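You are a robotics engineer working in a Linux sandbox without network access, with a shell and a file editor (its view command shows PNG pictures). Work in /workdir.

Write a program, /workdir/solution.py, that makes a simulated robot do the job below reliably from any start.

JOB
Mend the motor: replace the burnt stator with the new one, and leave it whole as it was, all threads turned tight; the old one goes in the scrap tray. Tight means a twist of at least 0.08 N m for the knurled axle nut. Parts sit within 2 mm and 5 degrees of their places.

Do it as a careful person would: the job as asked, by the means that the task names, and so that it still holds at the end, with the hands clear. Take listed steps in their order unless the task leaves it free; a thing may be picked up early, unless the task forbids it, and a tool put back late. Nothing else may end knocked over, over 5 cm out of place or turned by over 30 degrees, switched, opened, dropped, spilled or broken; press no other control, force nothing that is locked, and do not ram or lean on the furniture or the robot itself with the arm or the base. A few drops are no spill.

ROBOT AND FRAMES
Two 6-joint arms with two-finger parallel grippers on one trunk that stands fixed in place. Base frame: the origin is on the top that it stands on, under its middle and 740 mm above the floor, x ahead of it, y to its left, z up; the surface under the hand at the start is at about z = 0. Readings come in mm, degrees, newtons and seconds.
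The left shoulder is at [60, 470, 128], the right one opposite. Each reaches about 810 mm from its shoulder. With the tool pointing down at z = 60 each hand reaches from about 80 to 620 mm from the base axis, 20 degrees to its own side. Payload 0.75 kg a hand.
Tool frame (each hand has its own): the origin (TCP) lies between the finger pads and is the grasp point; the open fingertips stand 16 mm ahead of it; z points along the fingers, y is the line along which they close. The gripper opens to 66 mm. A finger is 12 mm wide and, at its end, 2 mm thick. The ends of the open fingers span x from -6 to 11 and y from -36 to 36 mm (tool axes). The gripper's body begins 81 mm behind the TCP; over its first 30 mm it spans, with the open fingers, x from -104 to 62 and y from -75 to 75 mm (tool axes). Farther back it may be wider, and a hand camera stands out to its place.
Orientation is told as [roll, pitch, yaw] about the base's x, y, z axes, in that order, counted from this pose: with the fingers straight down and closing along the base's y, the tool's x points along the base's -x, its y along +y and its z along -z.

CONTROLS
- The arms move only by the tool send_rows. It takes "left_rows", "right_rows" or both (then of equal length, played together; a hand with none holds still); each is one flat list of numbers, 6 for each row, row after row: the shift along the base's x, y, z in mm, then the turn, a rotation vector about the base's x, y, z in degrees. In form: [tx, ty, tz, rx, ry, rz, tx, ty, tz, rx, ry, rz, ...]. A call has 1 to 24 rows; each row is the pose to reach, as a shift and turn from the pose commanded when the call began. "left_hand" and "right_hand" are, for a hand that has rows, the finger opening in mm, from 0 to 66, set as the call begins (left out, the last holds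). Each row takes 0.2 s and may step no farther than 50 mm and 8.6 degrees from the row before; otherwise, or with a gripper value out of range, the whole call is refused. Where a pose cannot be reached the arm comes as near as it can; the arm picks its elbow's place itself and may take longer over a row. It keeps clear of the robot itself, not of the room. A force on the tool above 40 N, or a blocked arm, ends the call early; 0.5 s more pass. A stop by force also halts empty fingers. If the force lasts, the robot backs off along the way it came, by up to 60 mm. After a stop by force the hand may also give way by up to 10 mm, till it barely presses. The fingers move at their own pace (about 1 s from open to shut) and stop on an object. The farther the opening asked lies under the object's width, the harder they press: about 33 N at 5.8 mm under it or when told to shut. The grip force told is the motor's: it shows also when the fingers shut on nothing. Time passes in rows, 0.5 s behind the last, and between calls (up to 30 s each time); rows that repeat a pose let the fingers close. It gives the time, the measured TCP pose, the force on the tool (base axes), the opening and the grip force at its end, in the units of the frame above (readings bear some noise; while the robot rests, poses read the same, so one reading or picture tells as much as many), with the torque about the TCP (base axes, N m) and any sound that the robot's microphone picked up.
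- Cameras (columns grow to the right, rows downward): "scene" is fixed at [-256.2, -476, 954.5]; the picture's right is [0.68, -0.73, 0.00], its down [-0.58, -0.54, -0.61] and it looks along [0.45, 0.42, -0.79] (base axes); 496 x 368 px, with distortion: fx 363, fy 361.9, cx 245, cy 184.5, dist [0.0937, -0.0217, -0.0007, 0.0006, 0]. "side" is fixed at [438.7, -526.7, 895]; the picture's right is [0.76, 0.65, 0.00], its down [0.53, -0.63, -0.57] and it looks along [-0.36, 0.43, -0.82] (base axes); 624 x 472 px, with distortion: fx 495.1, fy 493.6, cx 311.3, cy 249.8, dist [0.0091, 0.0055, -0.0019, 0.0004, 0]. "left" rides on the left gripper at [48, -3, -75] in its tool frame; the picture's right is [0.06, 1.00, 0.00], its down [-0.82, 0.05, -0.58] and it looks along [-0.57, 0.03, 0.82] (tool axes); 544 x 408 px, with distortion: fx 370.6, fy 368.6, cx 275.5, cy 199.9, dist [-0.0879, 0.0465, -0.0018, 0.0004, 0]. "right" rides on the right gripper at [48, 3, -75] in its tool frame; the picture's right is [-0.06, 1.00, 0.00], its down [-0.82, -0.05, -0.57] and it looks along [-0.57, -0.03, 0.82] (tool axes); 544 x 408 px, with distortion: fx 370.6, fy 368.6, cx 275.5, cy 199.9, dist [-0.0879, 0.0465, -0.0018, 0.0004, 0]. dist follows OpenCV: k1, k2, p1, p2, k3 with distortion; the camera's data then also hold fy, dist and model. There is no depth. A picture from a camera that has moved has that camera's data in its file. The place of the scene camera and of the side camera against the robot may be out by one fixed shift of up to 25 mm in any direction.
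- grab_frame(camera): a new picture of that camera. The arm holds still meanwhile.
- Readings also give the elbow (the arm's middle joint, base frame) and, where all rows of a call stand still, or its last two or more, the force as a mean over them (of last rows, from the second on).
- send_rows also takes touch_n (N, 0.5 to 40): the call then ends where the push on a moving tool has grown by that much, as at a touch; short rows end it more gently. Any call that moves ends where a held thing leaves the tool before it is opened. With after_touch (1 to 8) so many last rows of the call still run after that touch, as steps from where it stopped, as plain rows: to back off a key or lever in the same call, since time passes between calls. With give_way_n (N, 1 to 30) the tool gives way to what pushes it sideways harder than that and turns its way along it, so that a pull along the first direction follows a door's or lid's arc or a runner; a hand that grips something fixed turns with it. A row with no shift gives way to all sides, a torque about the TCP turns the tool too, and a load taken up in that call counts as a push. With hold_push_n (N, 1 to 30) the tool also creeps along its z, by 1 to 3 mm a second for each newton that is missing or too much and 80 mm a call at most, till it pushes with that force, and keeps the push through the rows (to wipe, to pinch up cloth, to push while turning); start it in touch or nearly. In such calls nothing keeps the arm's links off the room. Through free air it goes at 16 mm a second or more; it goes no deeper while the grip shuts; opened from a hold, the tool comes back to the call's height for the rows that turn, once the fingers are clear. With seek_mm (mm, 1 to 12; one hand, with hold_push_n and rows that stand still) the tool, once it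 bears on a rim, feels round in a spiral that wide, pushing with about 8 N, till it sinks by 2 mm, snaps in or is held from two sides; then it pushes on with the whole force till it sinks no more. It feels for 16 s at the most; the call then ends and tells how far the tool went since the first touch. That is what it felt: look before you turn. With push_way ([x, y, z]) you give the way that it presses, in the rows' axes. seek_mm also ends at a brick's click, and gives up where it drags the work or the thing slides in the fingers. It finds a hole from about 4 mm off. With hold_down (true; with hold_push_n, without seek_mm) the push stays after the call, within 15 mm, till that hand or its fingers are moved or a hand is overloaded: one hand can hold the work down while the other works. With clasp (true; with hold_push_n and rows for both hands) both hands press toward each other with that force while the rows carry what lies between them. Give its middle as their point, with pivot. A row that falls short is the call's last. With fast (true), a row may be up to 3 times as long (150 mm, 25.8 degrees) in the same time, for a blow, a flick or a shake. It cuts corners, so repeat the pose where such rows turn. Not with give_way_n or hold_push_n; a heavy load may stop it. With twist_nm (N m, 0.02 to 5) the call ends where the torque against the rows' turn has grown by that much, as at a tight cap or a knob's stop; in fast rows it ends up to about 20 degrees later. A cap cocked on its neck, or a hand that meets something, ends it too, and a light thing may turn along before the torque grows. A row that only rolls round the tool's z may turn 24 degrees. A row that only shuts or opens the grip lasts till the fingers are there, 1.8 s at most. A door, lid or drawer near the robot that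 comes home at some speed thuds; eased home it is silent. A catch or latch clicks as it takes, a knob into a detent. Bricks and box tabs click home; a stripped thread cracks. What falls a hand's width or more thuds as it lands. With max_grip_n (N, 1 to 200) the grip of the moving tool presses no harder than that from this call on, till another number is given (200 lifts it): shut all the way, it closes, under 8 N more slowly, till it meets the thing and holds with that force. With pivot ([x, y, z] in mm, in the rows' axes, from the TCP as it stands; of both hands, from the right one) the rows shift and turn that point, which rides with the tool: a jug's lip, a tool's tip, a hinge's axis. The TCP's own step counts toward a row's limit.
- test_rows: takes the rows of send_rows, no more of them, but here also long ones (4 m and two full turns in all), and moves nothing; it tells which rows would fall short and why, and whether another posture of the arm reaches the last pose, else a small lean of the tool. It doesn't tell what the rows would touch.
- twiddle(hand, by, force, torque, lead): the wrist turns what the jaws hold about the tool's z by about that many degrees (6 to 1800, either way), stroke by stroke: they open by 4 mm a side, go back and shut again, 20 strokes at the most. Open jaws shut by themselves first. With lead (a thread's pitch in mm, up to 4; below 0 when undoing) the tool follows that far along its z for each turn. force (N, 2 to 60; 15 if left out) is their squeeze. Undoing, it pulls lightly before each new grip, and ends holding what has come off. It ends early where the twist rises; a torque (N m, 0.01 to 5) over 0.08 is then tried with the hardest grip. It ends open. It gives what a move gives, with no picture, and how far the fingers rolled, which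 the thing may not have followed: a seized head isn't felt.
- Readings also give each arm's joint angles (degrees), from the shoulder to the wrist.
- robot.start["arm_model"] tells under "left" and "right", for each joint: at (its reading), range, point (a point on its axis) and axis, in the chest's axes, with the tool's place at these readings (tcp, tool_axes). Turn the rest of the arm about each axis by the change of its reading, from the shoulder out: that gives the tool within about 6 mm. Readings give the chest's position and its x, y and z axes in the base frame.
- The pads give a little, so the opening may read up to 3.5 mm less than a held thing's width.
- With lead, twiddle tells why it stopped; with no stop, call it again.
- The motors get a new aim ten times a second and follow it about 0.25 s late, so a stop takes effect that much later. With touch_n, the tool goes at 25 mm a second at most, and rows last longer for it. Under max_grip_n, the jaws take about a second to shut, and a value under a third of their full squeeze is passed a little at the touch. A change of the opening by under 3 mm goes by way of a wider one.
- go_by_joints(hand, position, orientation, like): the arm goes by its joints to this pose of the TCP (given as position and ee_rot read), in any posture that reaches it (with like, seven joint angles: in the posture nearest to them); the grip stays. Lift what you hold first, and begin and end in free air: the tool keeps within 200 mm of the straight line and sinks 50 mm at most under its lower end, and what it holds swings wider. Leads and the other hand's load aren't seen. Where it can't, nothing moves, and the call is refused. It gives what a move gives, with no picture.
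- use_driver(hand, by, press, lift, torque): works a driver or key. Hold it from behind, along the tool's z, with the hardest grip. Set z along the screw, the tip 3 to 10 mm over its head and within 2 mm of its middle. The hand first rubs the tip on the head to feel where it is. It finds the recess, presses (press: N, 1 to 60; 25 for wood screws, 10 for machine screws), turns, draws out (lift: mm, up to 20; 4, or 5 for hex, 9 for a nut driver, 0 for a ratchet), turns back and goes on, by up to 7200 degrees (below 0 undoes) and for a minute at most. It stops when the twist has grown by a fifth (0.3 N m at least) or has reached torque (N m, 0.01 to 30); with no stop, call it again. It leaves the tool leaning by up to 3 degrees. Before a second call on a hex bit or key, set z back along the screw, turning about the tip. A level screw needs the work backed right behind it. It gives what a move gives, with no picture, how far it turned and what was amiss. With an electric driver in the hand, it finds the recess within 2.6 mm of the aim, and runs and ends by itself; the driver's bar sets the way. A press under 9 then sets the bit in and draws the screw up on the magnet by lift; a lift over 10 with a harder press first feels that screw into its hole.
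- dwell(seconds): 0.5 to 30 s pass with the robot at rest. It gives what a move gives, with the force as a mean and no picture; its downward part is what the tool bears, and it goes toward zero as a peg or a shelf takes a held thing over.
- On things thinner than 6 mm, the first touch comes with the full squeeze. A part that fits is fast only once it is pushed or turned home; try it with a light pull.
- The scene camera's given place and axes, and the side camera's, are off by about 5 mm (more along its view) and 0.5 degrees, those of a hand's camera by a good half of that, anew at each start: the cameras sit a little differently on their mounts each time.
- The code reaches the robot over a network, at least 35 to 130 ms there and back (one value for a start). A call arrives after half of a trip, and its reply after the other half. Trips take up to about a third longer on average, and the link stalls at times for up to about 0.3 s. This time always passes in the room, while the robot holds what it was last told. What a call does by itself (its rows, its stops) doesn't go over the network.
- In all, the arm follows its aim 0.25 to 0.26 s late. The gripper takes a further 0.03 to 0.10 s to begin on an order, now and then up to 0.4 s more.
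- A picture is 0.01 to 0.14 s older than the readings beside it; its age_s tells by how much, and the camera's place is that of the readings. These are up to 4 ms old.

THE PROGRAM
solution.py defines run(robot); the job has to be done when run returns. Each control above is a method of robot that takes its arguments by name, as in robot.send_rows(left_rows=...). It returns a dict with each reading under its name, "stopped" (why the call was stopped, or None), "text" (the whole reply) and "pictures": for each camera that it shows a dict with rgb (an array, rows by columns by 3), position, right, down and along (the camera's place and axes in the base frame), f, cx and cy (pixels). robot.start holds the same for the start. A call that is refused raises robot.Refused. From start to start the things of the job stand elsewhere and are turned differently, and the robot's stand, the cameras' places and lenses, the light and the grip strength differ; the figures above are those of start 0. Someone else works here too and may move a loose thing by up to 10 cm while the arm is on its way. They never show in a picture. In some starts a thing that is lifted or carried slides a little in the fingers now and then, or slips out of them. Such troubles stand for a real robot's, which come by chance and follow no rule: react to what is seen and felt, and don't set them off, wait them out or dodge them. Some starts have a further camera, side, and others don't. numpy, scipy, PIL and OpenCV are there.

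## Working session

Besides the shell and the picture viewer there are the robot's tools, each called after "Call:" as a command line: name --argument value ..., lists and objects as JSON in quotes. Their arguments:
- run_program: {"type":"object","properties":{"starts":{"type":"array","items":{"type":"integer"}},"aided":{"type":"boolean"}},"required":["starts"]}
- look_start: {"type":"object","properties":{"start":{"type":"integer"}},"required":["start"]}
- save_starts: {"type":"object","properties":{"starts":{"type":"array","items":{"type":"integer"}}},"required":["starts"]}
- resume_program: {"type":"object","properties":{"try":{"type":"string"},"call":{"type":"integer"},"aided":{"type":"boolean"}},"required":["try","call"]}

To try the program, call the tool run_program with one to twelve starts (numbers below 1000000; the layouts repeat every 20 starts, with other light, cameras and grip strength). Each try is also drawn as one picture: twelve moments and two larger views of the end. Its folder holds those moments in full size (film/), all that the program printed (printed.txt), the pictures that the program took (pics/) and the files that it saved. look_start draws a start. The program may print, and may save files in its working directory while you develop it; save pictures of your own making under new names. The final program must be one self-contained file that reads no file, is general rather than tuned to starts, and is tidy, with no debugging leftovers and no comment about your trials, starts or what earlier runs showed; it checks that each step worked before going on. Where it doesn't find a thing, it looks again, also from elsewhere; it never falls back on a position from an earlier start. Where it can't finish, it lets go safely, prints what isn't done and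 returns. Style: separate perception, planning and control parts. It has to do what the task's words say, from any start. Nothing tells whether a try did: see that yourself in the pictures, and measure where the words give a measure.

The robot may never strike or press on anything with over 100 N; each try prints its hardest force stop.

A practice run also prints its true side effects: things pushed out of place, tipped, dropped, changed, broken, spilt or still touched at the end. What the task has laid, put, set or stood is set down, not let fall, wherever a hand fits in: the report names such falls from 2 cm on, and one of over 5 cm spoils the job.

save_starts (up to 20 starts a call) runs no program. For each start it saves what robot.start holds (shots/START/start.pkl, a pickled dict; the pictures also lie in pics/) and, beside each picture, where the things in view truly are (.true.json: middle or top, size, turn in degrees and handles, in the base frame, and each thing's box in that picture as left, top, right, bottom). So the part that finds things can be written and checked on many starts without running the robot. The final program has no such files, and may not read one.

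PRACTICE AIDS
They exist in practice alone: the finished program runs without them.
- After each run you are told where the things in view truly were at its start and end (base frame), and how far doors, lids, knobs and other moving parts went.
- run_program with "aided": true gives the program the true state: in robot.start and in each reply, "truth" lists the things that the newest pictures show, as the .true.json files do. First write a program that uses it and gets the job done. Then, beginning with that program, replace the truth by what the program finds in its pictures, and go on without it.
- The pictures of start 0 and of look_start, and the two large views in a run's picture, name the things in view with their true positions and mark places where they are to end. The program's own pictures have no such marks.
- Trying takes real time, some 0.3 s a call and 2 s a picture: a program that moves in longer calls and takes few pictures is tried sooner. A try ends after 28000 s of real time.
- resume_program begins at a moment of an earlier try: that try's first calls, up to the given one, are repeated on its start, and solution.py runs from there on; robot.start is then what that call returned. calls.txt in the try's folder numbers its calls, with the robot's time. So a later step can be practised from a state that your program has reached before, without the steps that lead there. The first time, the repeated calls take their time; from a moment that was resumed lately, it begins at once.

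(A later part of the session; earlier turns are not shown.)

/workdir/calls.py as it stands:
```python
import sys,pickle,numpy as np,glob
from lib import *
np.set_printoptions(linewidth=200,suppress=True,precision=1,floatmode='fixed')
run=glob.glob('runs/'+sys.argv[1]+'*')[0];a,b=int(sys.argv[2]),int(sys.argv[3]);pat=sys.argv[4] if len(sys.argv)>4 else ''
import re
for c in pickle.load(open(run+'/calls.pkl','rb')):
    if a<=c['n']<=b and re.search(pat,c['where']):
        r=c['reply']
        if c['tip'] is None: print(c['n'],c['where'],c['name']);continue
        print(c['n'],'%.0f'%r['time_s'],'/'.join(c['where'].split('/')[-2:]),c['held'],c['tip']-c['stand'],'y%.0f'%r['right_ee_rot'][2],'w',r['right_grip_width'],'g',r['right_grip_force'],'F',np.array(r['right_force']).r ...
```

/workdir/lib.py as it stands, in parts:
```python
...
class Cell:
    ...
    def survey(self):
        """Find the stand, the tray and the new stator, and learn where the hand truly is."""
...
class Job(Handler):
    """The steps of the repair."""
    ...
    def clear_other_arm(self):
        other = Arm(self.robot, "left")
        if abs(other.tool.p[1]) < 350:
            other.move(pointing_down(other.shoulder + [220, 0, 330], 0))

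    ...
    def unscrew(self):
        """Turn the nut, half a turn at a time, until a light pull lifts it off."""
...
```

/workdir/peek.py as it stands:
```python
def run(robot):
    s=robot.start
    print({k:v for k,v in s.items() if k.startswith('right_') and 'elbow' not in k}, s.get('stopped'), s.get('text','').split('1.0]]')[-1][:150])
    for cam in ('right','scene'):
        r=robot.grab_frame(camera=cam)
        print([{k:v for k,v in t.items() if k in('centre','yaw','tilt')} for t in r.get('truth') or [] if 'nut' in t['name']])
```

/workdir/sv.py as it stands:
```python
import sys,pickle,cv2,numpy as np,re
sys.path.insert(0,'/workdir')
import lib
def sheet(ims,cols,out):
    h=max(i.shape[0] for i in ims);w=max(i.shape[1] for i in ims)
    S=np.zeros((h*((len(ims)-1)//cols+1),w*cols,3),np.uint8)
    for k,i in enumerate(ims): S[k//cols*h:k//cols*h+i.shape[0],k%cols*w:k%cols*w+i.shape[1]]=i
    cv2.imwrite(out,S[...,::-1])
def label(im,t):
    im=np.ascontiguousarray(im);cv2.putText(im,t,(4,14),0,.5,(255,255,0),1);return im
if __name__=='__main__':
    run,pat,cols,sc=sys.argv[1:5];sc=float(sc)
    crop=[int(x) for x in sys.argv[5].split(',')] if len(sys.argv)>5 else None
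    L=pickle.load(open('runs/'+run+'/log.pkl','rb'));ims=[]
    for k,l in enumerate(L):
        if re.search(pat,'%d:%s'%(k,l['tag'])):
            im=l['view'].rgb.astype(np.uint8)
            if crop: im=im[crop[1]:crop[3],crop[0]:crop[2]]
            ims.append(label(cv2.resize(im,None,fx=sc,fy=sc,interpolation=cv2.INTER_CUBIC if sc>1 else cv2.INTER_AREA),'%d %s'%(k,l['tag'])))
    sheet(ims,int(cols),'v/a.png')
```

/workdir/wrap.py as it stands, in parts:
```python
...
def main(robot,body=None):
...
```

Call:
run_program --starts '[136,137,138,139,140,141,142,143,144,145,146,147]'

```text
start 136: the program ran to its end; ended at 805 s after 625 calls; force stops 0; side effects: none; picture: runs/048_start136/film.png
truly, at the start (base frame, mm): new stator middle [137.0, -117.0, 10.0], turned -112.0 degrees; purple motor bell middle [108.0, 30.0, 80.0], turned -90.0 degrees; long white propeller middle [108.0, 30.0, 98.0], turned -90.0 degrees; red thrust bearing middle [108.0, 30.0, 107.0], turned -90.0 degrees; knurled axle nut middle [108.0, 30.0, 124.0], turned -90.0 degrees; scrap tray top [285.0, -250.0, 4.0], turned -113.0 degrees; duct tape middle [483.0, 460.0, 24.0], turned -60.0 degrees; scrap tray middle [285.0, -250.0, 12.0], turned -113.0 degrees; ruler middle [513.0, -380.0, 2.0], turned -84.0 degrees
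truly, at the end (base frame, mm): new stator middle [108.0, 30.0, 76.0], turned 128.0 degrees; purple motor bell middle [108.0, 30.0, 80.0], turned -91.0 degrees; long white propeller middle [108.0, 30.0, 98.0], turned -90.0 degrees; red thrust bearing middle [108.0, 30.0, 107.0], turned -90.0 degrees; knurled axle nut middle [108.0, 30.0, 124.0], turned -105.0 degrees; leaflet middle [364.0, 89.0, 133.0], turned -76.0 degrees; duct tape middle [483.0, 460.0, 24.0], turned -60.0 degrees; scrap tray middle [285.0, -250.0, 12.0], turned -113.0 degrees
the axle nut is tight, at 0.13 N m

start 137: the program ran to its end; ended at 1045 s after 791 calls; force stops 0; side effects: none; picture: runs/048_start137/film.png
truly, at the start (base frame, mm): new stator middle [190.0, -70.0, 10.0], turned 149.0 degrees; purple motor bell middle [108.0, 30.0, 80.0], turned -90.0 degrees; long white propeller middle [108.0, 30.0, 98.0], turned -90.0 degrees; red thrust bearing middle [108.0, 30.0, 107.0], turned -90.0 degrees; knurled axle nut middle [108.0, 30.0, 124.0], turned -90.0 degrees; scrap tray top [136.0, -252.0, 4.0], turned -144.0 degrees; duct tape middle [483.0, 460.0, 24.0], turned -60.0 degrees; scrap tray middle [136.0, -252.0, 12.0], turned -144.0 degrees; ruler middle [513.0, -380.0, 2.0], turned -84.0 degrees; leaflet middle [400.0, 52.0, 133.0], turned -84.0 degrees
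truly, at the end (base frame, mm): new stator middle [108.0, 30.0, 76.0], turned -136.0 degrees; purple motor bell middle [108.0, 30.0, 80.0], turned -90.0 degrees; long white propeller middle [108.0, 30.0, 98.0], turned -90.0 degrees; red thrust bearing middle [108.0, 30.0, 107.0], turned -91.0 degrees; knurled axle nut middle [108.0, 30.0, 124.0], turned 99.0 degrees; burnt stator middle [138.0, -252.0, 14.0], turned -90.0 degrees; scrap tray top [136.0, -252.0, 4.0], turned -144.0 degrees; duct tape middle [483.0, 460.0, 24.0], turned -60.0 degrees; scrap tray middle [136.0, -252.0, 12.0], turned -144.0 degrees; leaflet middle [400.0, 52.0, 133.0], turned -84.0 degrees
the axle nut is not on the axle
the axle nut is not on the axle
the axle nut is tight, at 0.17 N m

start 138: the program ran to its end; ended at 717 s after 583 calls; force stops 0; side effects: none; picture: runs/048_start138/film.png
truly, at the start (base frame, mm): new stator middle [0.0, -155.0, 10.0], turned 130.0 degrees; purple motor bell middle [158.0, 30.0, 80.0], turned -90.0 degrees; long white propeller middle [158.0, 30.0, 98.0], turned -90.0 degrees; red thrust bearing middle [158.0, 30.0, 107.0], turned -90.0 degrees; knurled axle nut middle [158.0, 30.0, 124.0], turned -90.0 degrees; burnt stator middle [158.0, 30.0, 76.0], turned -90.0 degrees; scrap tray top [149.0, -175.0, 4.0], turned 103.0 degrees; duct tape middle [533.0, 460.0, 24.0], turned -60.0 degrees; scrap tray middle [149.0, -175.0, 12.0], turned 103.0 degrees
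truly, at the end (base frame, mm): new stator middle [158.0, 30.0, 76.0], turned -140.0 degrees; purple motor bell middle [158.0, 30.0, 80.0], turned -87.0 degrees; long white propeller middle [158.0, 31.0, 98.0], turned -90.0 degrees; red thrust bearing middle [158.0, 30.0, 107.0], turned -90.0 degrees; knurled axle nut middle [158.0, 30.0, 124.0], turned -31.0 degrees; burnt stator middle [147.0, -174.0, 14.0], turned -135.0 degrees; scrap tray top [148.0, -174.0, 4.0], turned 103.0 degrees; scrap tray middle [148.0, -174.0, 12.0], turned 103.0 degrees; leaflet middle [368.0, 66.0, 133.0], turned -95.0 degrees; duct tape middle [533.0, 460.0, 24.0], turned -60.0 degrees
the axle nut is tight, at 0.17 N m

start 139: the program ran to its end; ended at 774 s after 641 calls; force stops 0; side effects: none; picture: runs/048_start139/film.png
truly, at the start (base frame, mm): new stator middle [106.0, -262.0, 10.0], turned -6.0 degrees; purple motor bell middle [158.0, -20.0, 80.0], turned -90.0 degrees; long white propeller middle [158.0, -20.0, 98.0], turned -90.0 degrees; red thrust bearing middle [158.0, -20.0, 107.0], turned -90.0 degrees; knurled axle nut middle [158.0, -20.0, 124.0], turned -90.0 degrees; burnt stator middle [158.0, -20.0, 76.0], turned -90.0 degrees; scrap tray top [201.0, -313.0, 4.0], turned -74.0 degrees; duct tape middle [533.0, 410.0, 24.0], turned -60.0 degrees; scrap tray middle [201.0, -313.0, 12.0], turned -74.0 degrees; ruler middle [563.0, -430.0, 2.0], turned -84.0 degrees
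truly, at the end (base frame, mm): new stator middle [158.0, -20.0, 76.0], turned -50.0 degrees; purple motor bell middle [158.0, -20.0, 80.0], turned -151.0 degrees; long white propeller middle [158.0, -20.0, 98.0], turned -90.0 degrees; red thrust bearing middle [158.0, -20.0, 107.0], turned -101.0 degrees; knurled axle nut middle [158.0, -20.0, 124.0], turned -14.0 degrees; burnt stator middle [200.0, -313.0, 14.0], turned -135.0 degrees; scrap tray top [201.0, -313.0, 4.0], turned -74.0 degrees; leaflet middle [341.0, 3.0, 133.0], turned -78.0 degrees; duct tape middle [533.0, 410.0, 24.0], turned -60.0 degrees; scrap tray middle [201.0, -313.0, 12.0], turned -74.0 degrees
the axle nut is tight, at 0.20 N m

start 140: the program ran to its end; ended at 703 s after 586 calls; force stops 0; side effects: none; picture: runs/048_start140/film.png
truly, at the start (base frame, mm): new stator middle [68.0, -278.0, 10.0], turned 81.0 degrees; purple motor bell middle [108.0, -20.0, 80.0], turned -90.0 degrees; long white propeller middle [108.0, -20.0, 98.0], turned -90.0 degrees; red thrust bearing middle [108.0, -20.0, 107.0], turned -90.0 degrees; knurled axle nut middle [108.0, -20.0, 124.0], turned -90.0 degrees; scrap tray top [199.0, -360.0, 4.0], turned -73.0 degrees; duct tape middle [483.0, 410.0, 24.0], turned -60.0 degrees; scrap tray middle [199.0, -360.0, 12.0], turned -73.0 degrees; ruler middle [513.0, -430.0, 2.0], turned -84.0 degrees
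truly, at the end (base frame, mm): new stator middle [108.0, -20.0, 76.0], turned 79.0 degrees; purple motor bell middle [108.0, -20.0, 80.0], turned -105.0 degrees; long white propeller middle [108.0, -20.0, 98.0], turned -90.0 degrees; red thrust bearing middle [108.0, -20.0, 107.0], turned -90.0 degrees; knurled axle nut middle [108.0, -20.0, 124.0], turned -14.0 degrees; burnt stator middle [196.0, -359.0, 14.0], turned -135.0 degrees; scrap tray top [199.0, -359.0, 4.0], turned -73.0 degrees; duct tape middle [483.0, 410.0, 24.0], turned -60.0 degrees; leaflet middle [403.0, -42.0, 133.0], turned -93.0 degrees; scrap tray middle [199.0, -359.0, 12.0], turned -73.0 degrees
the axle nut is tight, at 0.21 N m

start 141: the program ran to its end; ended at 809 s after 679 calls; force stops 0; side effects: none; picture: runs/048_start141/film.png
truly, at the start (base frame, mm): new stator middle [75.0, -188.0, 10.0], turned 140.0 degrees; purple motor bell middle [108.0, -20.0, 80.0], turned -90.0 degrees; long white propeller middle [108.0, -20.0, 98.0], turned -90.0 degrees; red thrust bearing middle [108.0, -20.0, 107.0], turned -90.0 degrees; knurled axle nut middle [108.0, -20.0, 124.0], turned -90.0 degrees; scrap tray top [169.0, -174.0, 4.0], turned 94.0 degrees; duct tape middle [483.0, 410.0, 24.0], turned -60.0 degrees; ruler middle [513.0, -430.0, 2.0], turned -84.0 degrees; scrap tray middle [169.0, -174.0, 12.0], turned 94.0 degrees
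truly, at the end (base frame, mm): new stator middle [108.0, -20.0, 76.0], turned 140.0 degrees; purple motor bell middle [108.0, -20.0, 80.0], turned -91.0 degrees; long white propeller middle [108.0, -20.0, 98.0], turned -90.0 degrees; red thrust bearing middle [108.0, -20.0, 107.0], turned -105.0 degrees; knurled axle nut middle [108.0, -20.0, 124.0], turned -69.0 degrees; burnt stator middle [170.0, -173.0, 14.0], turned -135.0 degrees; scrap tray top [169.0, -174.0, 4.0], turned 94.0 degrees; scrap tray middle [169.0, -174.0, 12.0], turned 94.0 degrees; duct tape middle [483.0, 410.0, 24.0], turned -60.0 degrees; leaflet middle [408.0, -33.0, 133.0], turned -96.0 degrees
the thrust bearing has slid in the fingers
the axle nut is tight, at 0.12 N m

start 142: the program ran to its end; ended at 717 s after 589 calls; force stops 0; side effects: none; picture: runs/048_start142/film.png
truly, at the start (base frame, mm): new stator middle [201.0, -100.0, 10.0], turned -170.0 degrees; purple motor bell middle [108.0, 30.0, 80.0], turned -90.0 degrees; long white propeller middle [108.0, 30.0, 98.0], turned -90.0 degrees; knurled axle nut middle [108.0, 30.0, 124.0], turned -90.0 degrees; scrap tray top [65.0, -165.0, 4.0], turned -121.0 degrees; duct tape middle [483.0, 460.0, 24.0], turned -60.0 degrees; ruler middle [513.0, -380.0, 2.0], turned -84.0 degrees; scrap tray middle [65.0, -165.0, 12.0], turned -121.0 degrees; leaflet middle [384.0, 95.0, 133.0], turned -80.0 degrees
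truly, at the end (base frame, mm): new stator middle [108.0, 30.0, 76.0], turned -157.0 degrees; purple motor bell middle [108.0, 30.0, 80.0], turned -90.0 degrees; long white propeller middle [108.0, 30.0, 98.0], turned -90.0 degrees; red thrust bearing middle [108.0, 30.0, 107.0], turned -89.0 degrees; knurled axle nut middle [108.0, 30.0, 124.0], turned -3.0 degrees; burnt stator middle [64.0, -165.0, 14.0], turned 180.0 degrees; scrap tray top [65.0, -165.0, 4.0], turned -121.0 degrees; scrap tray middle [65.0, -165.0, 12.0], turned -121.0 degrees; duct tape middle [483.0, 460.0, 24.0], turned -60.0 degrees; leaflet middle [384.0, 95.0, 133.0], turned -80.0 degrees
the axle nut is tight, at 0.22 N m

start 143: the program ran to its end; ended at 780 s after 624 calls; force stops 0; side effects: none; picture: runs/048_start143/film.png
truly, at the start (base frame, mm): new stator middle [138.0, -145.0, 10.0], turned 45.0 degrees; purple motor bell middle [158.0, 30.0, 80.0], turned -90.0 degrees; long white propeller middle [158.0, 30.0, 98.0], turned -90.0 degrees; red thrust bearing middle [158.0, 30.0, 107.0], turned -90.0 degrees; knurled axle nut middle [158.0, 30.0, 124.0], turned -90.0 degrees; scrap tray top [247.0, -308.0, 4.0], turned -56.0 degrees; duct tape middle [533.0, 460.0, 24.0], turned -60.0 degrees; scrap tray middle [247.0, -308.0, 12.0], turned -56.0 degrees; ruler middle [563.0, -380.0, 2.0], turned -84.0 degrees
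truly, at the end (base frame, mm): new stator middle [158.0, 30.0, 76.0], turned 15.0 degrees; purple motor bell middle [158.0, 30.0, 80.0], turned 150.0 degrees; long white propeller middle [158.0, 30.0, 98.0], turned -93.0 degrees; red thrust bearing middle [158.0, 30.0, 107.0], turned -87.0 degrees; knurled axle nut middle [158.0, 30.0, 124.0], turned -15.0 degrees; burnt stator middle [247.0, -311.0, 14.0], turned -105.0 degrees; scrap tray top [247.0, -308.0, 4.0], turned -56.0 degrees; duct tape middle [533.0, 460.0, 24.0], turned -60.0 degrees; leaflet middle [390.0, 65.0, 133.0], turned -97.0 degrees; scrap tray middle [247.0, -308.0, 12.0], turned -56.0 degrees
the axle nut is tight, at 0.16 N m

start 144: the program ran to its end; ended at 764 s after 616 calls; force stops 0; side effects: none; picture: runs/048_start144/film.png
truly, at the start (base frame, mm): new stator middle [197.0, -103.0, 10.0], turned 152.0 degrees; purple motor bell middle [158.0, 30.0, 80.0], turned -90.0 degrees; long white propeller middle [158.0, 30.0, 98.0], turned -90.0 degrees; red thrust bearing middle [158.0, 30.0, 107.0], turned -90.0 degrees; knurled axle nut middle [158.0, 30.0, 124.0], turned -90.0 degrees; scrap tray top [179.0, -254.0, 4.0], turned -80.0 degrees; scrap tray middle [179.0, -254.0, 12.0], turned -80.0 degrees; duct tape middle [533.0, 460.0, 24.0], turned -60.0 degrees
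truly, at the end (base frame, mm): new stator middle [158.0, 30.0, 76.0], turned 79.0 degrees; purple motor bell middle [158.0, 30.0, 80.0], turned -15.0 degrees; long white propeller middle [158.0, 30.0, 98.0], turned -95.0 degrees; red thrust bearing middle [158.0, 30.0, 107.0], turned -105.0 degrees; knurled axle nut middle [158.0, 30.0, 124.0], turned -32.0 degrees; burnt stator middle [179.0, -250.0, 14.0], turned -139.0 degrees; scrap tray top [179.0, -254.0, 4.0], turned -80.0 degrees; leaflet middle [387.0, 87.0, 133.0], turned -96.0 degrees; scrap tray middle [179.0, -254.0, 12.0], turned -80.0 degrees; duct tape middle [533.0, 460.0, 24.0], turned -60.0 degrees
the new stator is not in the fingers
the axle nut is tight, at 0.16 N m

start 145: the program ran to its end; ended at 728 s after 590 calls; force stops 0; side effects: none; picture: runs/048_start145/film.png
truly, at the start (base frame, mm): new stator middle [40.0, -192.0, 10.0], turned -11.0 degrees; purple motor bell middle [158.0, 30.0, 80.0], turned -90.0 degrees; long white propeller middle [158.0, 30.0, 98.0], turned -90.0 degrees; red thrust bearing middle [158.0, 30.0, 107.0], turned -90.0 degrees; knurled axle nut middle [158.0, 30.0, 124.0], turned -90.0 degrees; scrap tray top [188.0, -180.0, 4.0], turned -15.0 degrees; scrap tray middle [188.0, -180.0, 12.0], turned -15.0 degrees; duct tape middle [533.0, 460.0, 24.0], turned -60.0 degrees; ruler middle [563.0, -380.0, 2.0], turned -84.0 degrees
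truly, at the end (base frame, mm): new stator middle [158.0, 30.0, 76.0], turned -11.0 degrees; purple motor bell middle [158.0, 30.0, 80.0], turned -30.0 degrees; long white propeller middle [158.0, 31.0, 98.0], turned -90.0 degrees; red thrust bearing middle [158.0, 31.0, 107.0], turned -101.0 degrees; knurled axle nut middle [158.0, 30.0, 124.0], turned -32.0 degrees; burnt stator middle [189.0, -178.0, 14.0], turned -94.0 degrees; scrap tray top [188.0, -179.0, 4.0], turned -16.0 degrees; scrap tray middle [188.0, -179.0, 12.0], turned -16.0 degrees; leaflet middle [474.0, 34.0, 133.0], turned -83.0 degrees; duct tape middle [533.0, 460.0, 24.0], turned -60.0 degrees
the axle nut is tight, at 0.17 N m

start 146: the program ran to its end; ended at 733 s after 570 calls; force stops 0; side effects: none; picture: runs/048_start146/film.png
truly, at the start (base frame, mm): new stator middle [171.0, -188.0, 10.0], turned 124.0 degrees; purple motor bell middle [158.0, -20.0, 80.0], turned -90.0 degrees; long white propeller middle [158.0, -20.0, 98.0], turned -90.0 degrees; red thrust bearing middle [158.0, -20.0, 107.0], turned -90.0 degrees; knurled axle nut middle [158.0, -20.0, 124.0], turned -90.0 degrees; scrap tray top [183.0, -320.0, 4.0], turned -92.0 degrees; scrap tray middle [183.0, -320.0, 12.0], turned -92.0 degrees; duct tape middle [533.0, 410.0, 24.0], turned -60.0 degrees; ruler middle [563.0, -430.0, 2.0], turned -84.0 degrees
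truly, at the end (base frame, mm): new stator middle [158.0, -20.0, 76.0], turned 124.0 degrees; purple motor bell middle [158.0, -20.0, 80.0], turned -90.0 degrees; long white propeller middle [158.0, -20.0, 98.0], turned -90.0 degrees; red thrust bearing middle [158.0, -20.0, 107.0], turned -111.0 degrees; knurled axle nut middle [158.0, -20.0, 124.0], turned -11.0 degrees; burnt stator middle [182.0, -322.0, 14.0], turned -45.0 degrees; scrap tray top [183.0, -320.0, 4.0], turned -92.0 degrees; leaflet middle [395.0, -4.0, 133.0], turned -87.0 degrees; scrap tray middle [183.0, -320.0, 12.0], turned -92.0 degrees; duct tape middle [533.0, 410.0, 24.0], turned -60.0 degrees
the axle nut is tight, at 0.14 N m

start 147: the program ran to its end; ended at 732 s after 572 calls; force stops 0; side effects: none; picture: runs/048_start147/film.png
truly, at the start (base frame, mm): new stator middle [173.0, -133.0, 10.0], turned -32.0 degrees; purple motor bell middle [158.0, -20.0, 80.0], turned -90.0 degrees; long white propeller middle [158.0, -20.0, 98.0], turned -90.0 degrees; red thrust bearing middle [158.0, -20.0, 107.0], turned -90.0 degrees; knurled axle nut middle [158.0, -20.0, 124.0], turned -90.0 degrees; scrap tray top [145.0, -246.0, 4.0], turned -44.0 degrees; scrap tray middle [145.0, -246.0, 12.0], turned -44.0 degrees; duct tape middle [533.0, 410.0, 24.0], turned -60.0 degrees; leaflet middle [385.0, -28.0, 133.0], turned -83.0 degrees
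truly, at the end (base frame, mm): new stator middle [158.0, -20.0, 76.0], turned 133.0 degrees; purple motor bell middle [158.0, -20.0, 80.0], turned -90.0 degrees; long white propeller middle [158.0, -20.0, 98.0], turned -90.0 degrees; red thrust bearing middle [158.0, -20.0, 107.0], turned -90.0 degrees; knurled axle nut middle [158.0, -20.0, 124.0], turned -14.0 degrees; burnt stator middle [145.0, -246.0, 14.0], turned -105.0 degrees; scrap tray top [146.0, -246.0, 4.0], turned -44.0 degrees; leaflet middle [385.0, -28.0, 133.0], turned -83.0 degrees; scrap tray middle [146.0, -246.0, 12.0], turned -44.0 degrees; duct tape middle [533.0, 410.0, 24.0], turned -60.0 degrees
the axle nut is tight, at 0.15 N m
```

View /workdir/runs/048_start136/film.png

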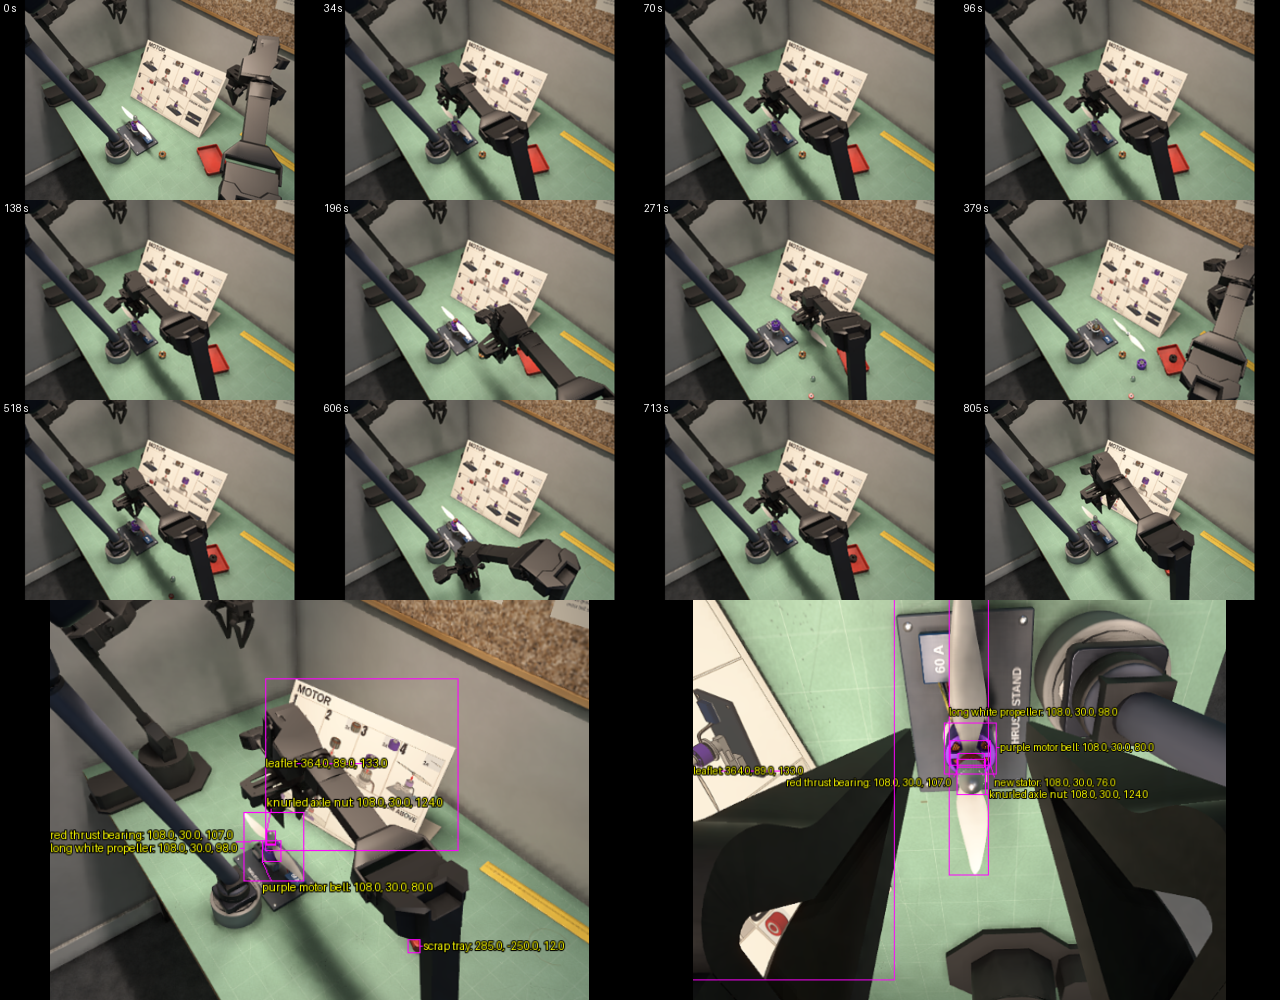

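```bash
cd /workdir && cat pv.py; ls runs/048_start136/pics | wc -l; ls runs/048_start137/pics | tail -3; ls runs/048_start144/pics | tail -3; ls runs/048_start136/film
```

```text
import sys,glob,cv2,numpy as np,os
from sv import sheet,label
run=glob.glob('runs/'+sys.argv[1]+'*')[0];a,b=int(sys.argv[2]),int(sys.argv[3]);cols=int(sys.argv[4]);sc=float(sys.argv[5])
crop=[int(x) for x in sys.argv[6].split(',')] if len(sys.argv)>6 else None
fs=sorted(glob.glob(run+'/pics/*_right.png'),key=lambda f:int(os.path.basename(f).split('_')[0]))
ims=[]
for f in fs:
    n=int(os.path.basename(f).split('_')[0])
    if a<=n<=b:
        im=cv2.imread(f)[...,::-1]
        if crop: im=im[crop[1]:crop[3],crop[0]:crop[2]]
        ims.append(label(cv2.resize(im,None,fx=sc,fy=sc,interpolation=cv2.INTER_CUBIC if sc>1 else cv2.INTER_AREA),str(n)))
sheet(ims,cols,'v/a.png')
176
731_right.png
735_right.json
735_right.png
556_right.png
560_right.json
560_right.png
00_0s.png
01_34s.png
02_70s.png
03_96s.png
04_138s.png
05_196s.png
06_271s.png
07_379s.png
08_518s.png
09_606s.png
10_713s.png
11_805s.png
```

```bash
cd /workdir && ls runs/048_start137/pics | grep png | tr '\n' ' '; python3 pv.py 048_start137 440 740 7 0.42
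```

```text
000_left.png 000_right.png 000_scene.png 000_side.png 005_right.png 008_right.png 012_right.png 015_right.png 019_right.png 023_right.png 026_right.png 031_right.png 034_right.png 039_right.png 044_right.png 048_right.png 176_right.png 181_right.png 185_right.png 189_right.png 193_right.png 196_right.png 200_right.png 213_right.png 217_right.png 221_right.png 226_right.png 229_right.png 232_right.png 236_right.png 241_right.png 244_right.png 281_right.png 284_right.png 287_right.png 319_right.png 322_right.png 326_right.png 330_right.png 332_right.png 334_right.png 343_right.png 348_right.png 350_right.png 359_right.png 364_right.png 366_right.png 374_right.png 378_right.png 380_right.png 391_right.png 397_right.png 399_right.png 408_right.png 412_right.png 414_right.png 429_right.png 434_right.png 436_right.png 444_right.png 448_right.png 451_right.png 463_right.png 468_right.png 470_right.png 478_right.png 482_right.png 485_right.png 502_right.png 507_right.png 512_right.png 514_right.png 516_right.png 524_right.png 528_right.png 530_right.png 550_right.png 555_right.png 558_right.png 560_right.png 567_right.png 571_right.png 573_right.png 600_right.png 605_right.png 607_right.png 609_right.png 616_right.png 621_right.png 623_right.png 648_right.png 653_right.png 655_right.png 657_right.png 663_right.png 667_right.png 669_right.png 688_right.png 693_right.png 695_right.png 697_right.png 707_right.png 711_right.png 714_right.png 731_right.png 735_right.png 
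```

View /workdir/v/a.png

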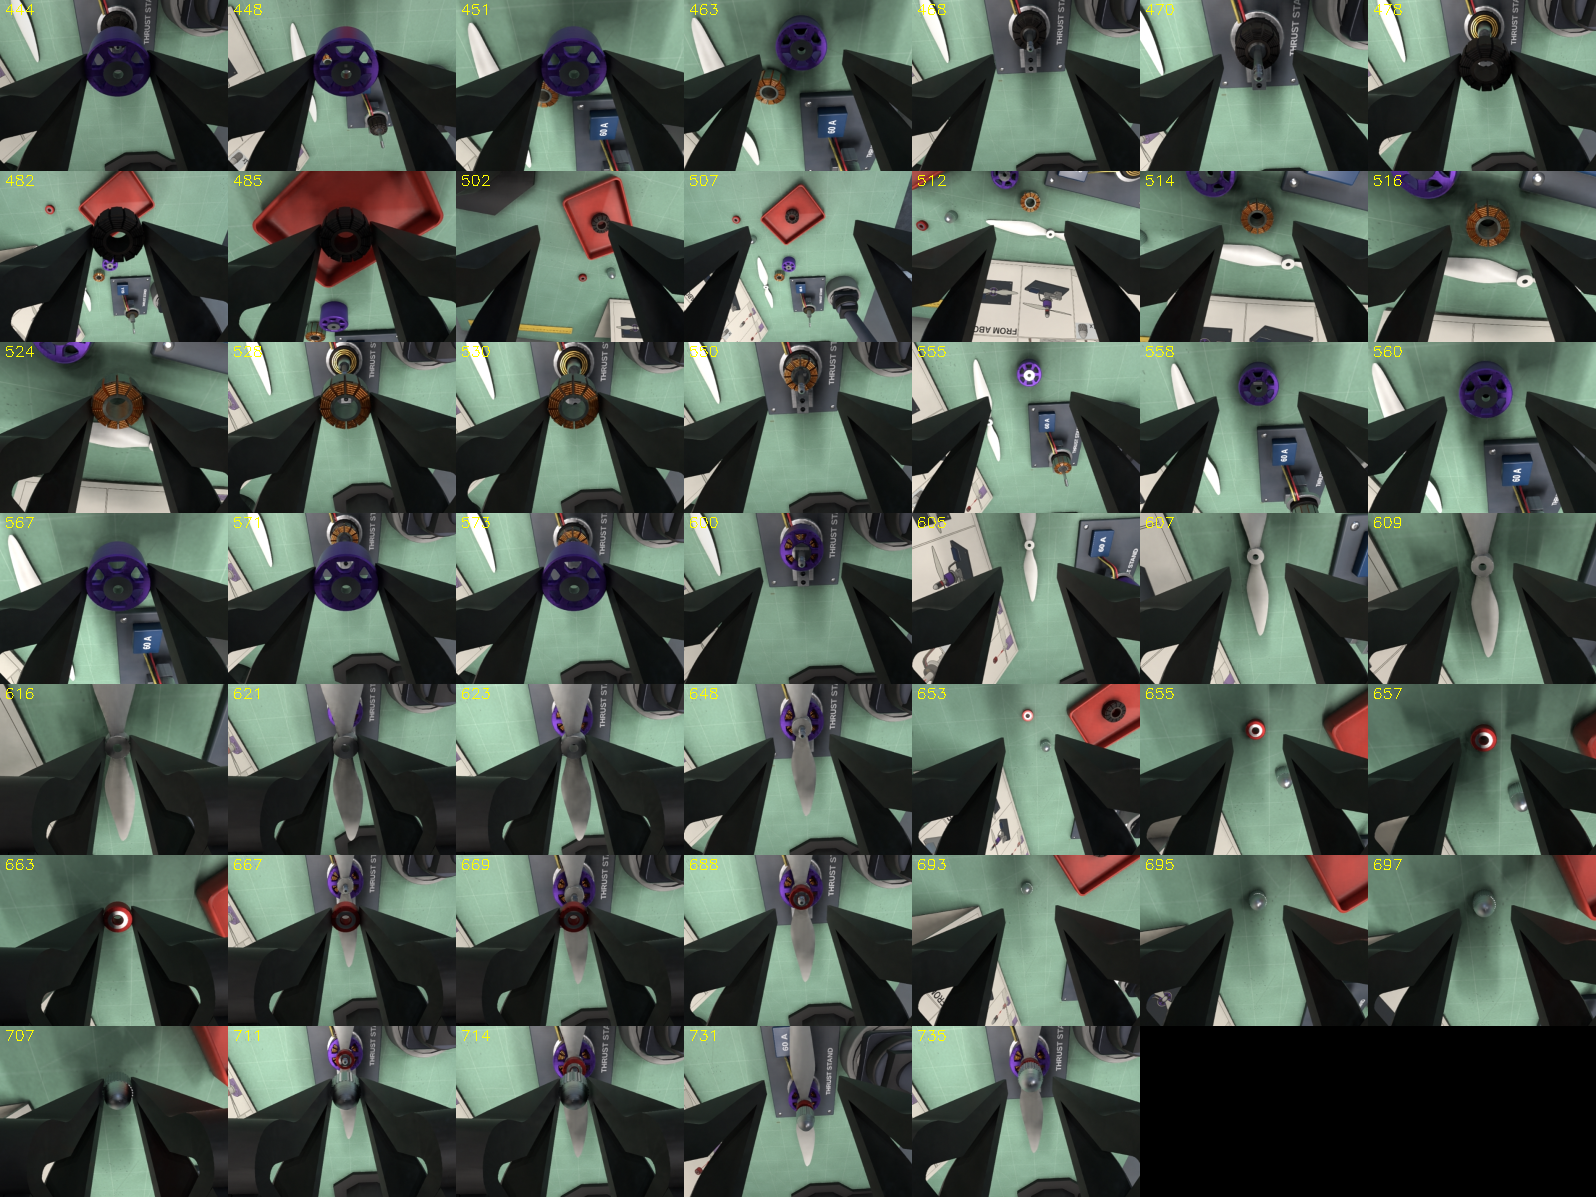

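```bash
cd /workdir && python3 pv.py 048_start137 40 335 6 0.5
```

```text
(no output)
```

View /workdir/v/a.png

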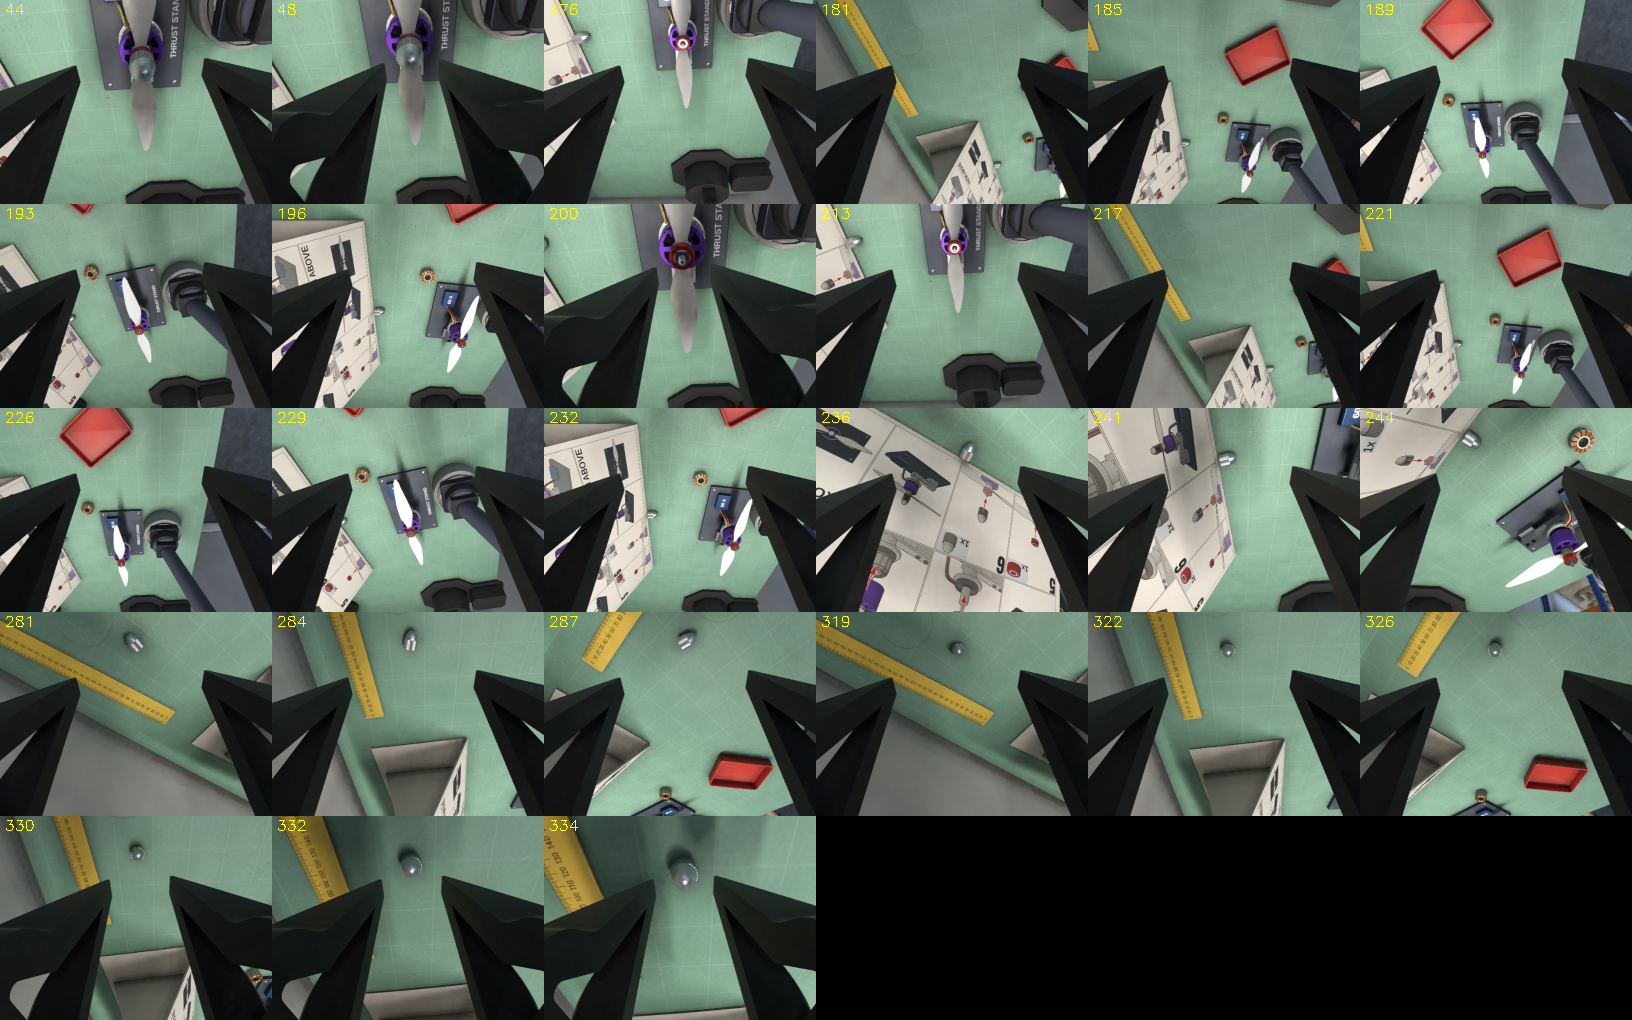

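```bash
cd /workdir && cat dev_solution.py; cat > un_exp.py <<'EOF'
import sys; sys.path.insert(0,'/workdir')
import wrap as W,numpy as np
from lib import *
def body(rec):
    j=Job(rec);j.clear_other_arm();j.survey()
    try: j.unscrew()
    except Trouble as t: print(t)
def run(robot): W.main(robot,body)
EOF
cp un_exp.py solution.py
```

```text
import sys; sys.path.insert(0,'/workdir')
import wrap
def run(robot): wrap.main(robot)
```

Call:
run_program --starts '[137]' --aided true

```text
start 137: the program ran to its end; ended at 201 s after 125 calls; force stops 0; side effects: mend nut is still touched; picture: runs/049_start137/film.png
truly, at the start (base frame, mm): new stator middle [190.0, -70.0, 10.0], turned 149.0 degrees; purple motor bell middle [108.0, 30.0, 80.0], turned -90.0 degrees; long white propeller middle [108.0, 30.0, 98.0], turned -90.0 degrees; red thrust bearing middle [108.0, 30.0, 107.0], turned -90.0 degrees; knurled axle nut middle [108.0, 30.0, 124.0], turned -90.0 degrees; scrap tray top [136.0, -252.0, 4.0], turned -144.0 degrees; duct tape middle [483.0, 460.0, 24.0], turned -60.0 degrees; scrap tray middle [136.0, -252.0, 12.0], turned -144.0 degrees; ruler middle [513.0, -380.0, 2.0], turned -84.0 degrees; leaflet middle [400.0, 52.0, 133.0], turned -84.0 degrees
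truly, at the end (base frame, mm): new stator middle [190.0, -70.0, 10.0], turned 149.0 degrees; purple motor bell middle [108.0, 30.0, 80.0], turned -90.0 degrees; long white propeller middle [108.0, 30.0, 98.0], turned -90.0 degrees; red thrust bearing middle [108.0, 30.0, 107.0], turned -90.0 degrees; knurled axle nut middle [110.0, 36.0, 162.0], turned 75.0 degrees; burnt stator middle [108.0, 30.0, 76.0], turned -90.0 degrees; scrap tray top [136.0, -252.0, 4.0], turned -144.0 degrees; duct tape middle [483.0, 460.0, 24.0], turned -60.0 degrees; leaflet middle [400.0, 52.0, 133.0], turned -84.0 degrees; scrap tray middle [136.0, -252.0, 12.0], turned -144.0 degrees
nut {'centre': [110.0, 36.0, 162.0], 'yaw': 75.0, 'tilt': 1}
END n125 t201 pics 14 cpu 6
```

```bash
cd /workdir && grep -n grab runs/048_start137/calls.txt | head -16 | tr '\n' ';'; sed -n 100,150p runs/048_start137/calls.txt | awk '{printf "%s %s %s; ", $1,$2,$4}'; echo; python3 calls.py 049_start137 85 125; cp peek.py solution.py
```

```text
4:4 5.8 s grab_frame;7:7 9.0 s grab_frame;10:10 12.1 s grab_frame;13:13 14.8 s grab_frame;16:16 18.1 s grab_frame;19:19 23.1 s grab_frame;22:22 26.6 s grab_frame;26:26 32.6 s grab_frame;28:28 34.6 s grab_frame;32:32 42.3 s grab_frame;36:36 47.9 s grab_frame;39:39 52.4 s grab_frame;145:145 233.7 s grab_frame;149:149 241.0 s grab_frame;153:153 246.1 s grab_frame;157:157 250.6 s grab_frame;100 157.0 send_rows; 101 159.8 send_rows; 102 161.0 send_rows; 103 161.8 send_rows; 104 164.1 send_rows; 105 167.0 send_rows; 106 168.0 send_rows; 107 169.9 send_rows; 108 172.8 send_rows; 109 173.9 send_rows; 110 174.7 send_rows; 111 177.0 send_rows; 112 179.9 send_rows; 113 180.7 send_rows; 114 182.6 send_rows; 115 185.4 send_rows; 116 186.5 send_rows; 117 187.4 send_rows; 118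 189.6 send_rows; 119 192.5 send_rows; 120 193.3 send_rows; 121 194.2 send_rows; 122 195.1 send_rows; 123 195.9 send_rows; 124 197.8 send_rows; 125 200.6 send_rows; 126 201.7 send_rows; 127 202.5 send_rows; 128 204.0 send_rows; 129 206.9 send_rows; 130 207.8 send_rows; 131 209.6 send_rows; 132 212.2 send_rows; 133 213.6 send_rows; 134 214.9 send_rows; 135 215.8 send_rows; 136 217.3 send_rows; 137 220.1 send_rows; 138 221.0 send_rows; 139 222.8 send_rows; 140 225.7 send_rows; 141 228.0 send_rows; 142 229.2 send_rows; 143 232.7 send_rows; 144 233.6 send_rows; 145 233.7 grab_frame; 146 237.9 send_rows; 147 240.0 send_rows; 148 240.8 send_rows; 149 241.0 grab_frame; 150 243.1 send_rows; 
85 134 grip_nut/grip  [ -1.8  -0.6 117.5] y2 w 16.3 g 33.1 F [-1 -5 -1] T 0.01 
86 136 unscrew/roll  [  1.7  -0.4 117.6] y-178 w 16.3 g 33.0 F [0 8 7] T 0.01 
87 139 grip_nut/grip  [  1.4  -0.3 117.6] y-178 w 28.6 g 0.0 F [-2 -7 -2] T 0.0 
88 142 grip_nut/roll  [ -2.6  -0.2 118.1] y2 w 28.6 g 0.0 F [-1 -2 -1] T 0.02 
89 142 settle/creep  [ -1.9   0.2 118.2] y2 w 28.6 g 0.1 F [-1 -3  0] T -0.04 
90 144 grip_nut/grip  [ -1.1  -0.6 118.4] y2 w 16.5 g 32.9 F [-2 -6 -1] T 0.02 
91 147 unscrew/roll  [  1.6  -0.4 118.7] y-179 w 16.5 g 33.4 F [ -1 -10   0] T -0.02 
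92 148 rise/move  [  1.3  -0.5 121.1] y-178 w 16.5 g 33.2 F [ -3 -18 -23] T 0.03 
93 149 unscrew/ease  [  1.4  -0.5 121.1] y-178 w 16.5 g 33.3 F [0 8 6] T -0.01 
94 151 grip_nut/grip  [  1.4  -0.4 121.2] y-178 w 28.2 g 0.1 F [ -1 -10  -4] T -0.01 
95 154 grip_nut/roll  [ -3.1  -0.3 121.5] y2 w 28.2 g 0.1 F [ -1 -13  -5] T 0.0 
96 155 settle/creep  [  0.1   0.4 118.9] y2 w 28.2 g 0.1 F [ 2 11  5] T 0.04 
97 156 settle/creep  [ -1.6  -0.9 118.4] y2 w 28.2 g 0.0 F [-1 -7 -3] T 0.0 
98 158 grip_nut/grip  [ -1.6  -0.7 118.5] y2 w 16.3 g 33.1 F [ -3 -10   0] T 0.01 
99 160 unscrew/roll  [  2.1  -0.4 118.9] y-178 w 16.3 g 32.6 F [ 0 -6 -1] T -0.04 
100 161 rise/move  [  1.9  -0.4 122.5] y-178 w 16.5 g 32.8 F [ -3 -18 -24] T -0.06 
101 162 unscrew/ease  [  2.0  -0.4 122.5] y-178 w 16.5 g 33.0 F [1 3 1] T -0.06 
102 164 grip_nut/grip  [  1.5   0.2 122.4] y-178 w 28.3 g 0.0 F [0 5 1] T -0.03 
103 167 grip_nut/roll  [ -3.0  -0.2 122.4] y2 w 28.3 g 0.1 F [-1 -5 -3] T -0.01 
104 168 settle/creep  [ -1.2  -0.3 119.3] y2 w 28.3 g 0.1 F [ 1 10  5] T 0.0 
105 169 grip_nut/grip  [ -1.0  -0.5 118.7] y2 w 16.4 g 32.8 F [-2 -6 -3] T -0.01 
106 172 unscrew/roll  [  1.4  -0.6 118.8] y-178 w 16.4 g 33.5 F [-2 -6  0] T -0.03 
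107 173 rise/move  [  1.4  -0.5 121.2] y-178 w 16.4 g 33.2 F [  0   4 -11] T 0.07 
108 174 unscrew/ease  [  1.4  -0.5 121.1] y-178 w 16.4 g 33.0 F [ 1 13  8] T 0.02 
109 176 grip_nut/grip  [  0.8  -0.4 121.1] y-178 w 28.6 g 0.1 F [0 2 1] T -0.01 
110 179 grip_nut/roll  [ -3.3  -0.7 121.2] y2 w 28.6 g 0.0 F [ -1 -10  -4] T -0.02 
111 180 settle/creep  [ -1.5   0.8 119.9] y2 w 28.6 g 0.0 F [ 1 10  5] T 0.03 
112 182 grip_nut/grip  [ -1.3  -0.2 119.8] y2 w 16.3 g 33.3 F [-1 -9 -3] T -0.02 
113 185 unscrew/roll  [  1.5  -0.4 120.2] y-179 w 16.3 g 32.9 F [ -3 -15  -1] T -0.06 
114 186 rise/move  [  1.6  -0.4 124.5] y-178 w 16.3 g 33.1 F [ -2 -10 -14] T -0.01 
115 187 unscrew/ease  [  1.8  -0.4 124.4] y-178 w 16.3 g 33.1 F [-1 -6 -4] T -0.04 
116 189 grip_nut/grip  [  1.0  -0.2 124.4] y-178 w 28.1 g 0.1 F [-1  1  1] T 0.0 
117 192 grip_nut/roll  [ -3.2  -0.0 124.9] y2 w 28.1 g 0.0 F [0 1 0] T 0.02 
118 193 settle/creep  [ -1.1  -0.2 118.4] y2 w 28.1 g 0.1 F [ 2 12  4] T 0.05 
119 195 grip_nut/grip  [ -1.1  -0.6 117.9] y2 w 16.5 g 33.2 F [ 0 -3 -3] T 0.0 
120 197 unscrew/roll  [  1.5  -0.1 118.0] y-178 w 16.5 g 33.0 F [-2 -4 -1] T -0.03 
121 198 rise/move  [  2.0   1.1 124.7] y-178 w 16.5 g 33.2 F [ 0 -4 -6] T 0.02 
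122 200 rise/move  [  2.4   3.3 136.9] y-178 w 16.5 g 32.9 F [-2 -9 -7] T 0.05 
123 201 rise/move axle n [  2.7   5.9 150.8] y-178 w 16.5 g 33.5 F [ -1 -10  -8] T -0.04 
124 unscrew/draw_up/look/look grab_frame
125 look grab_frame
```

Call:
resume_program --try "048_start137" --call 132 --aided true

```text
start 137: the program ran to its end; ended at 213 s after 2 calls; force stops 0; side effects: mend nut is still touched; picture: runs/050_start137/film.png
truly, at the start (base frame, mm): new stator middle [190.0, -70.0, 10.0], turned 149.0 degrees; purple motor bell middle [108.0, 30.0, 80.0], turned -90.0 degrees; long white propeller middle [108.0, 30.0, 98.0], turned -90.0 degrees; red thrust bearing middle [108.0, 30.0, 107.0], turned -90.0 degrees; knurled axle nut middle [108.0, 30.0, 124.0], turned -90.0 degrees; scrap tray top [136.0, -252.0, 4.0], turned -144.0 degrees; duct tape middle [483.0, 460.0, 24.0], turned -60.0 degrees; scrap tray middle [136.0, -252.0, 12.0], turned -144.0 degrees; ruler middle [513.0, -380.0, 2.0], turned -84.0 degrees; leaflet middle [400.0, 52.0, 133.0], turned -84.0 degrees
truly, at the end (base frame, mm): new stator middle [190.0, -70.0, 10.0], turned 149.0 degrees; purple motor bell middle [108.0, 30.0, 80.0], turned -90.0 degrees; long white propeller middle [108.0, 30.0, 98.0], turned -90.0 degrees; red thrust bearing middle [108.0, 30.0, 107.0], turned -90.0 degrees; knurled axle nut middle [108.0, 30.0, 129.0], turned -104.0 degrees; burnt stator middle [108.0, 30.0, 76.0], turned -90.0 degrees; scrap tray top [136.0, -252.0, 4.0], turned -144.0 degrees; duct tape middle [483.0, 460.0, 24.0], turned -60.0 degrees; leaflet middle [400.0, 52.0, 133.0], turned -84.0 degrees; scrap tray middle [136.0, -252.0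, 12.0], turned -144.0 degrees
{'right_position': [110.1, 25.1, 137.3], 'right_ee_rot': [-0.2, -1.5, -178.6], 'right_force': [-0.7, -1.4, 0.5], 'right_torque': [0.23, -0.06, -0.01], 'right_grip_width': 16.4, 'right_grip_force': 32.8, 'right_joint angles': [83.6, 29.2, 0.0, 65.4, 1.5, 85.4, -97.9]} None 
[{'centre': [108.0, 30.0, 129.0], 'yaw': -105.0, 'tilt': 2}]
[{'centre': [108.0, 30.0, 129.0], 'yaw': -104.0, 'tilt': 2}]
```

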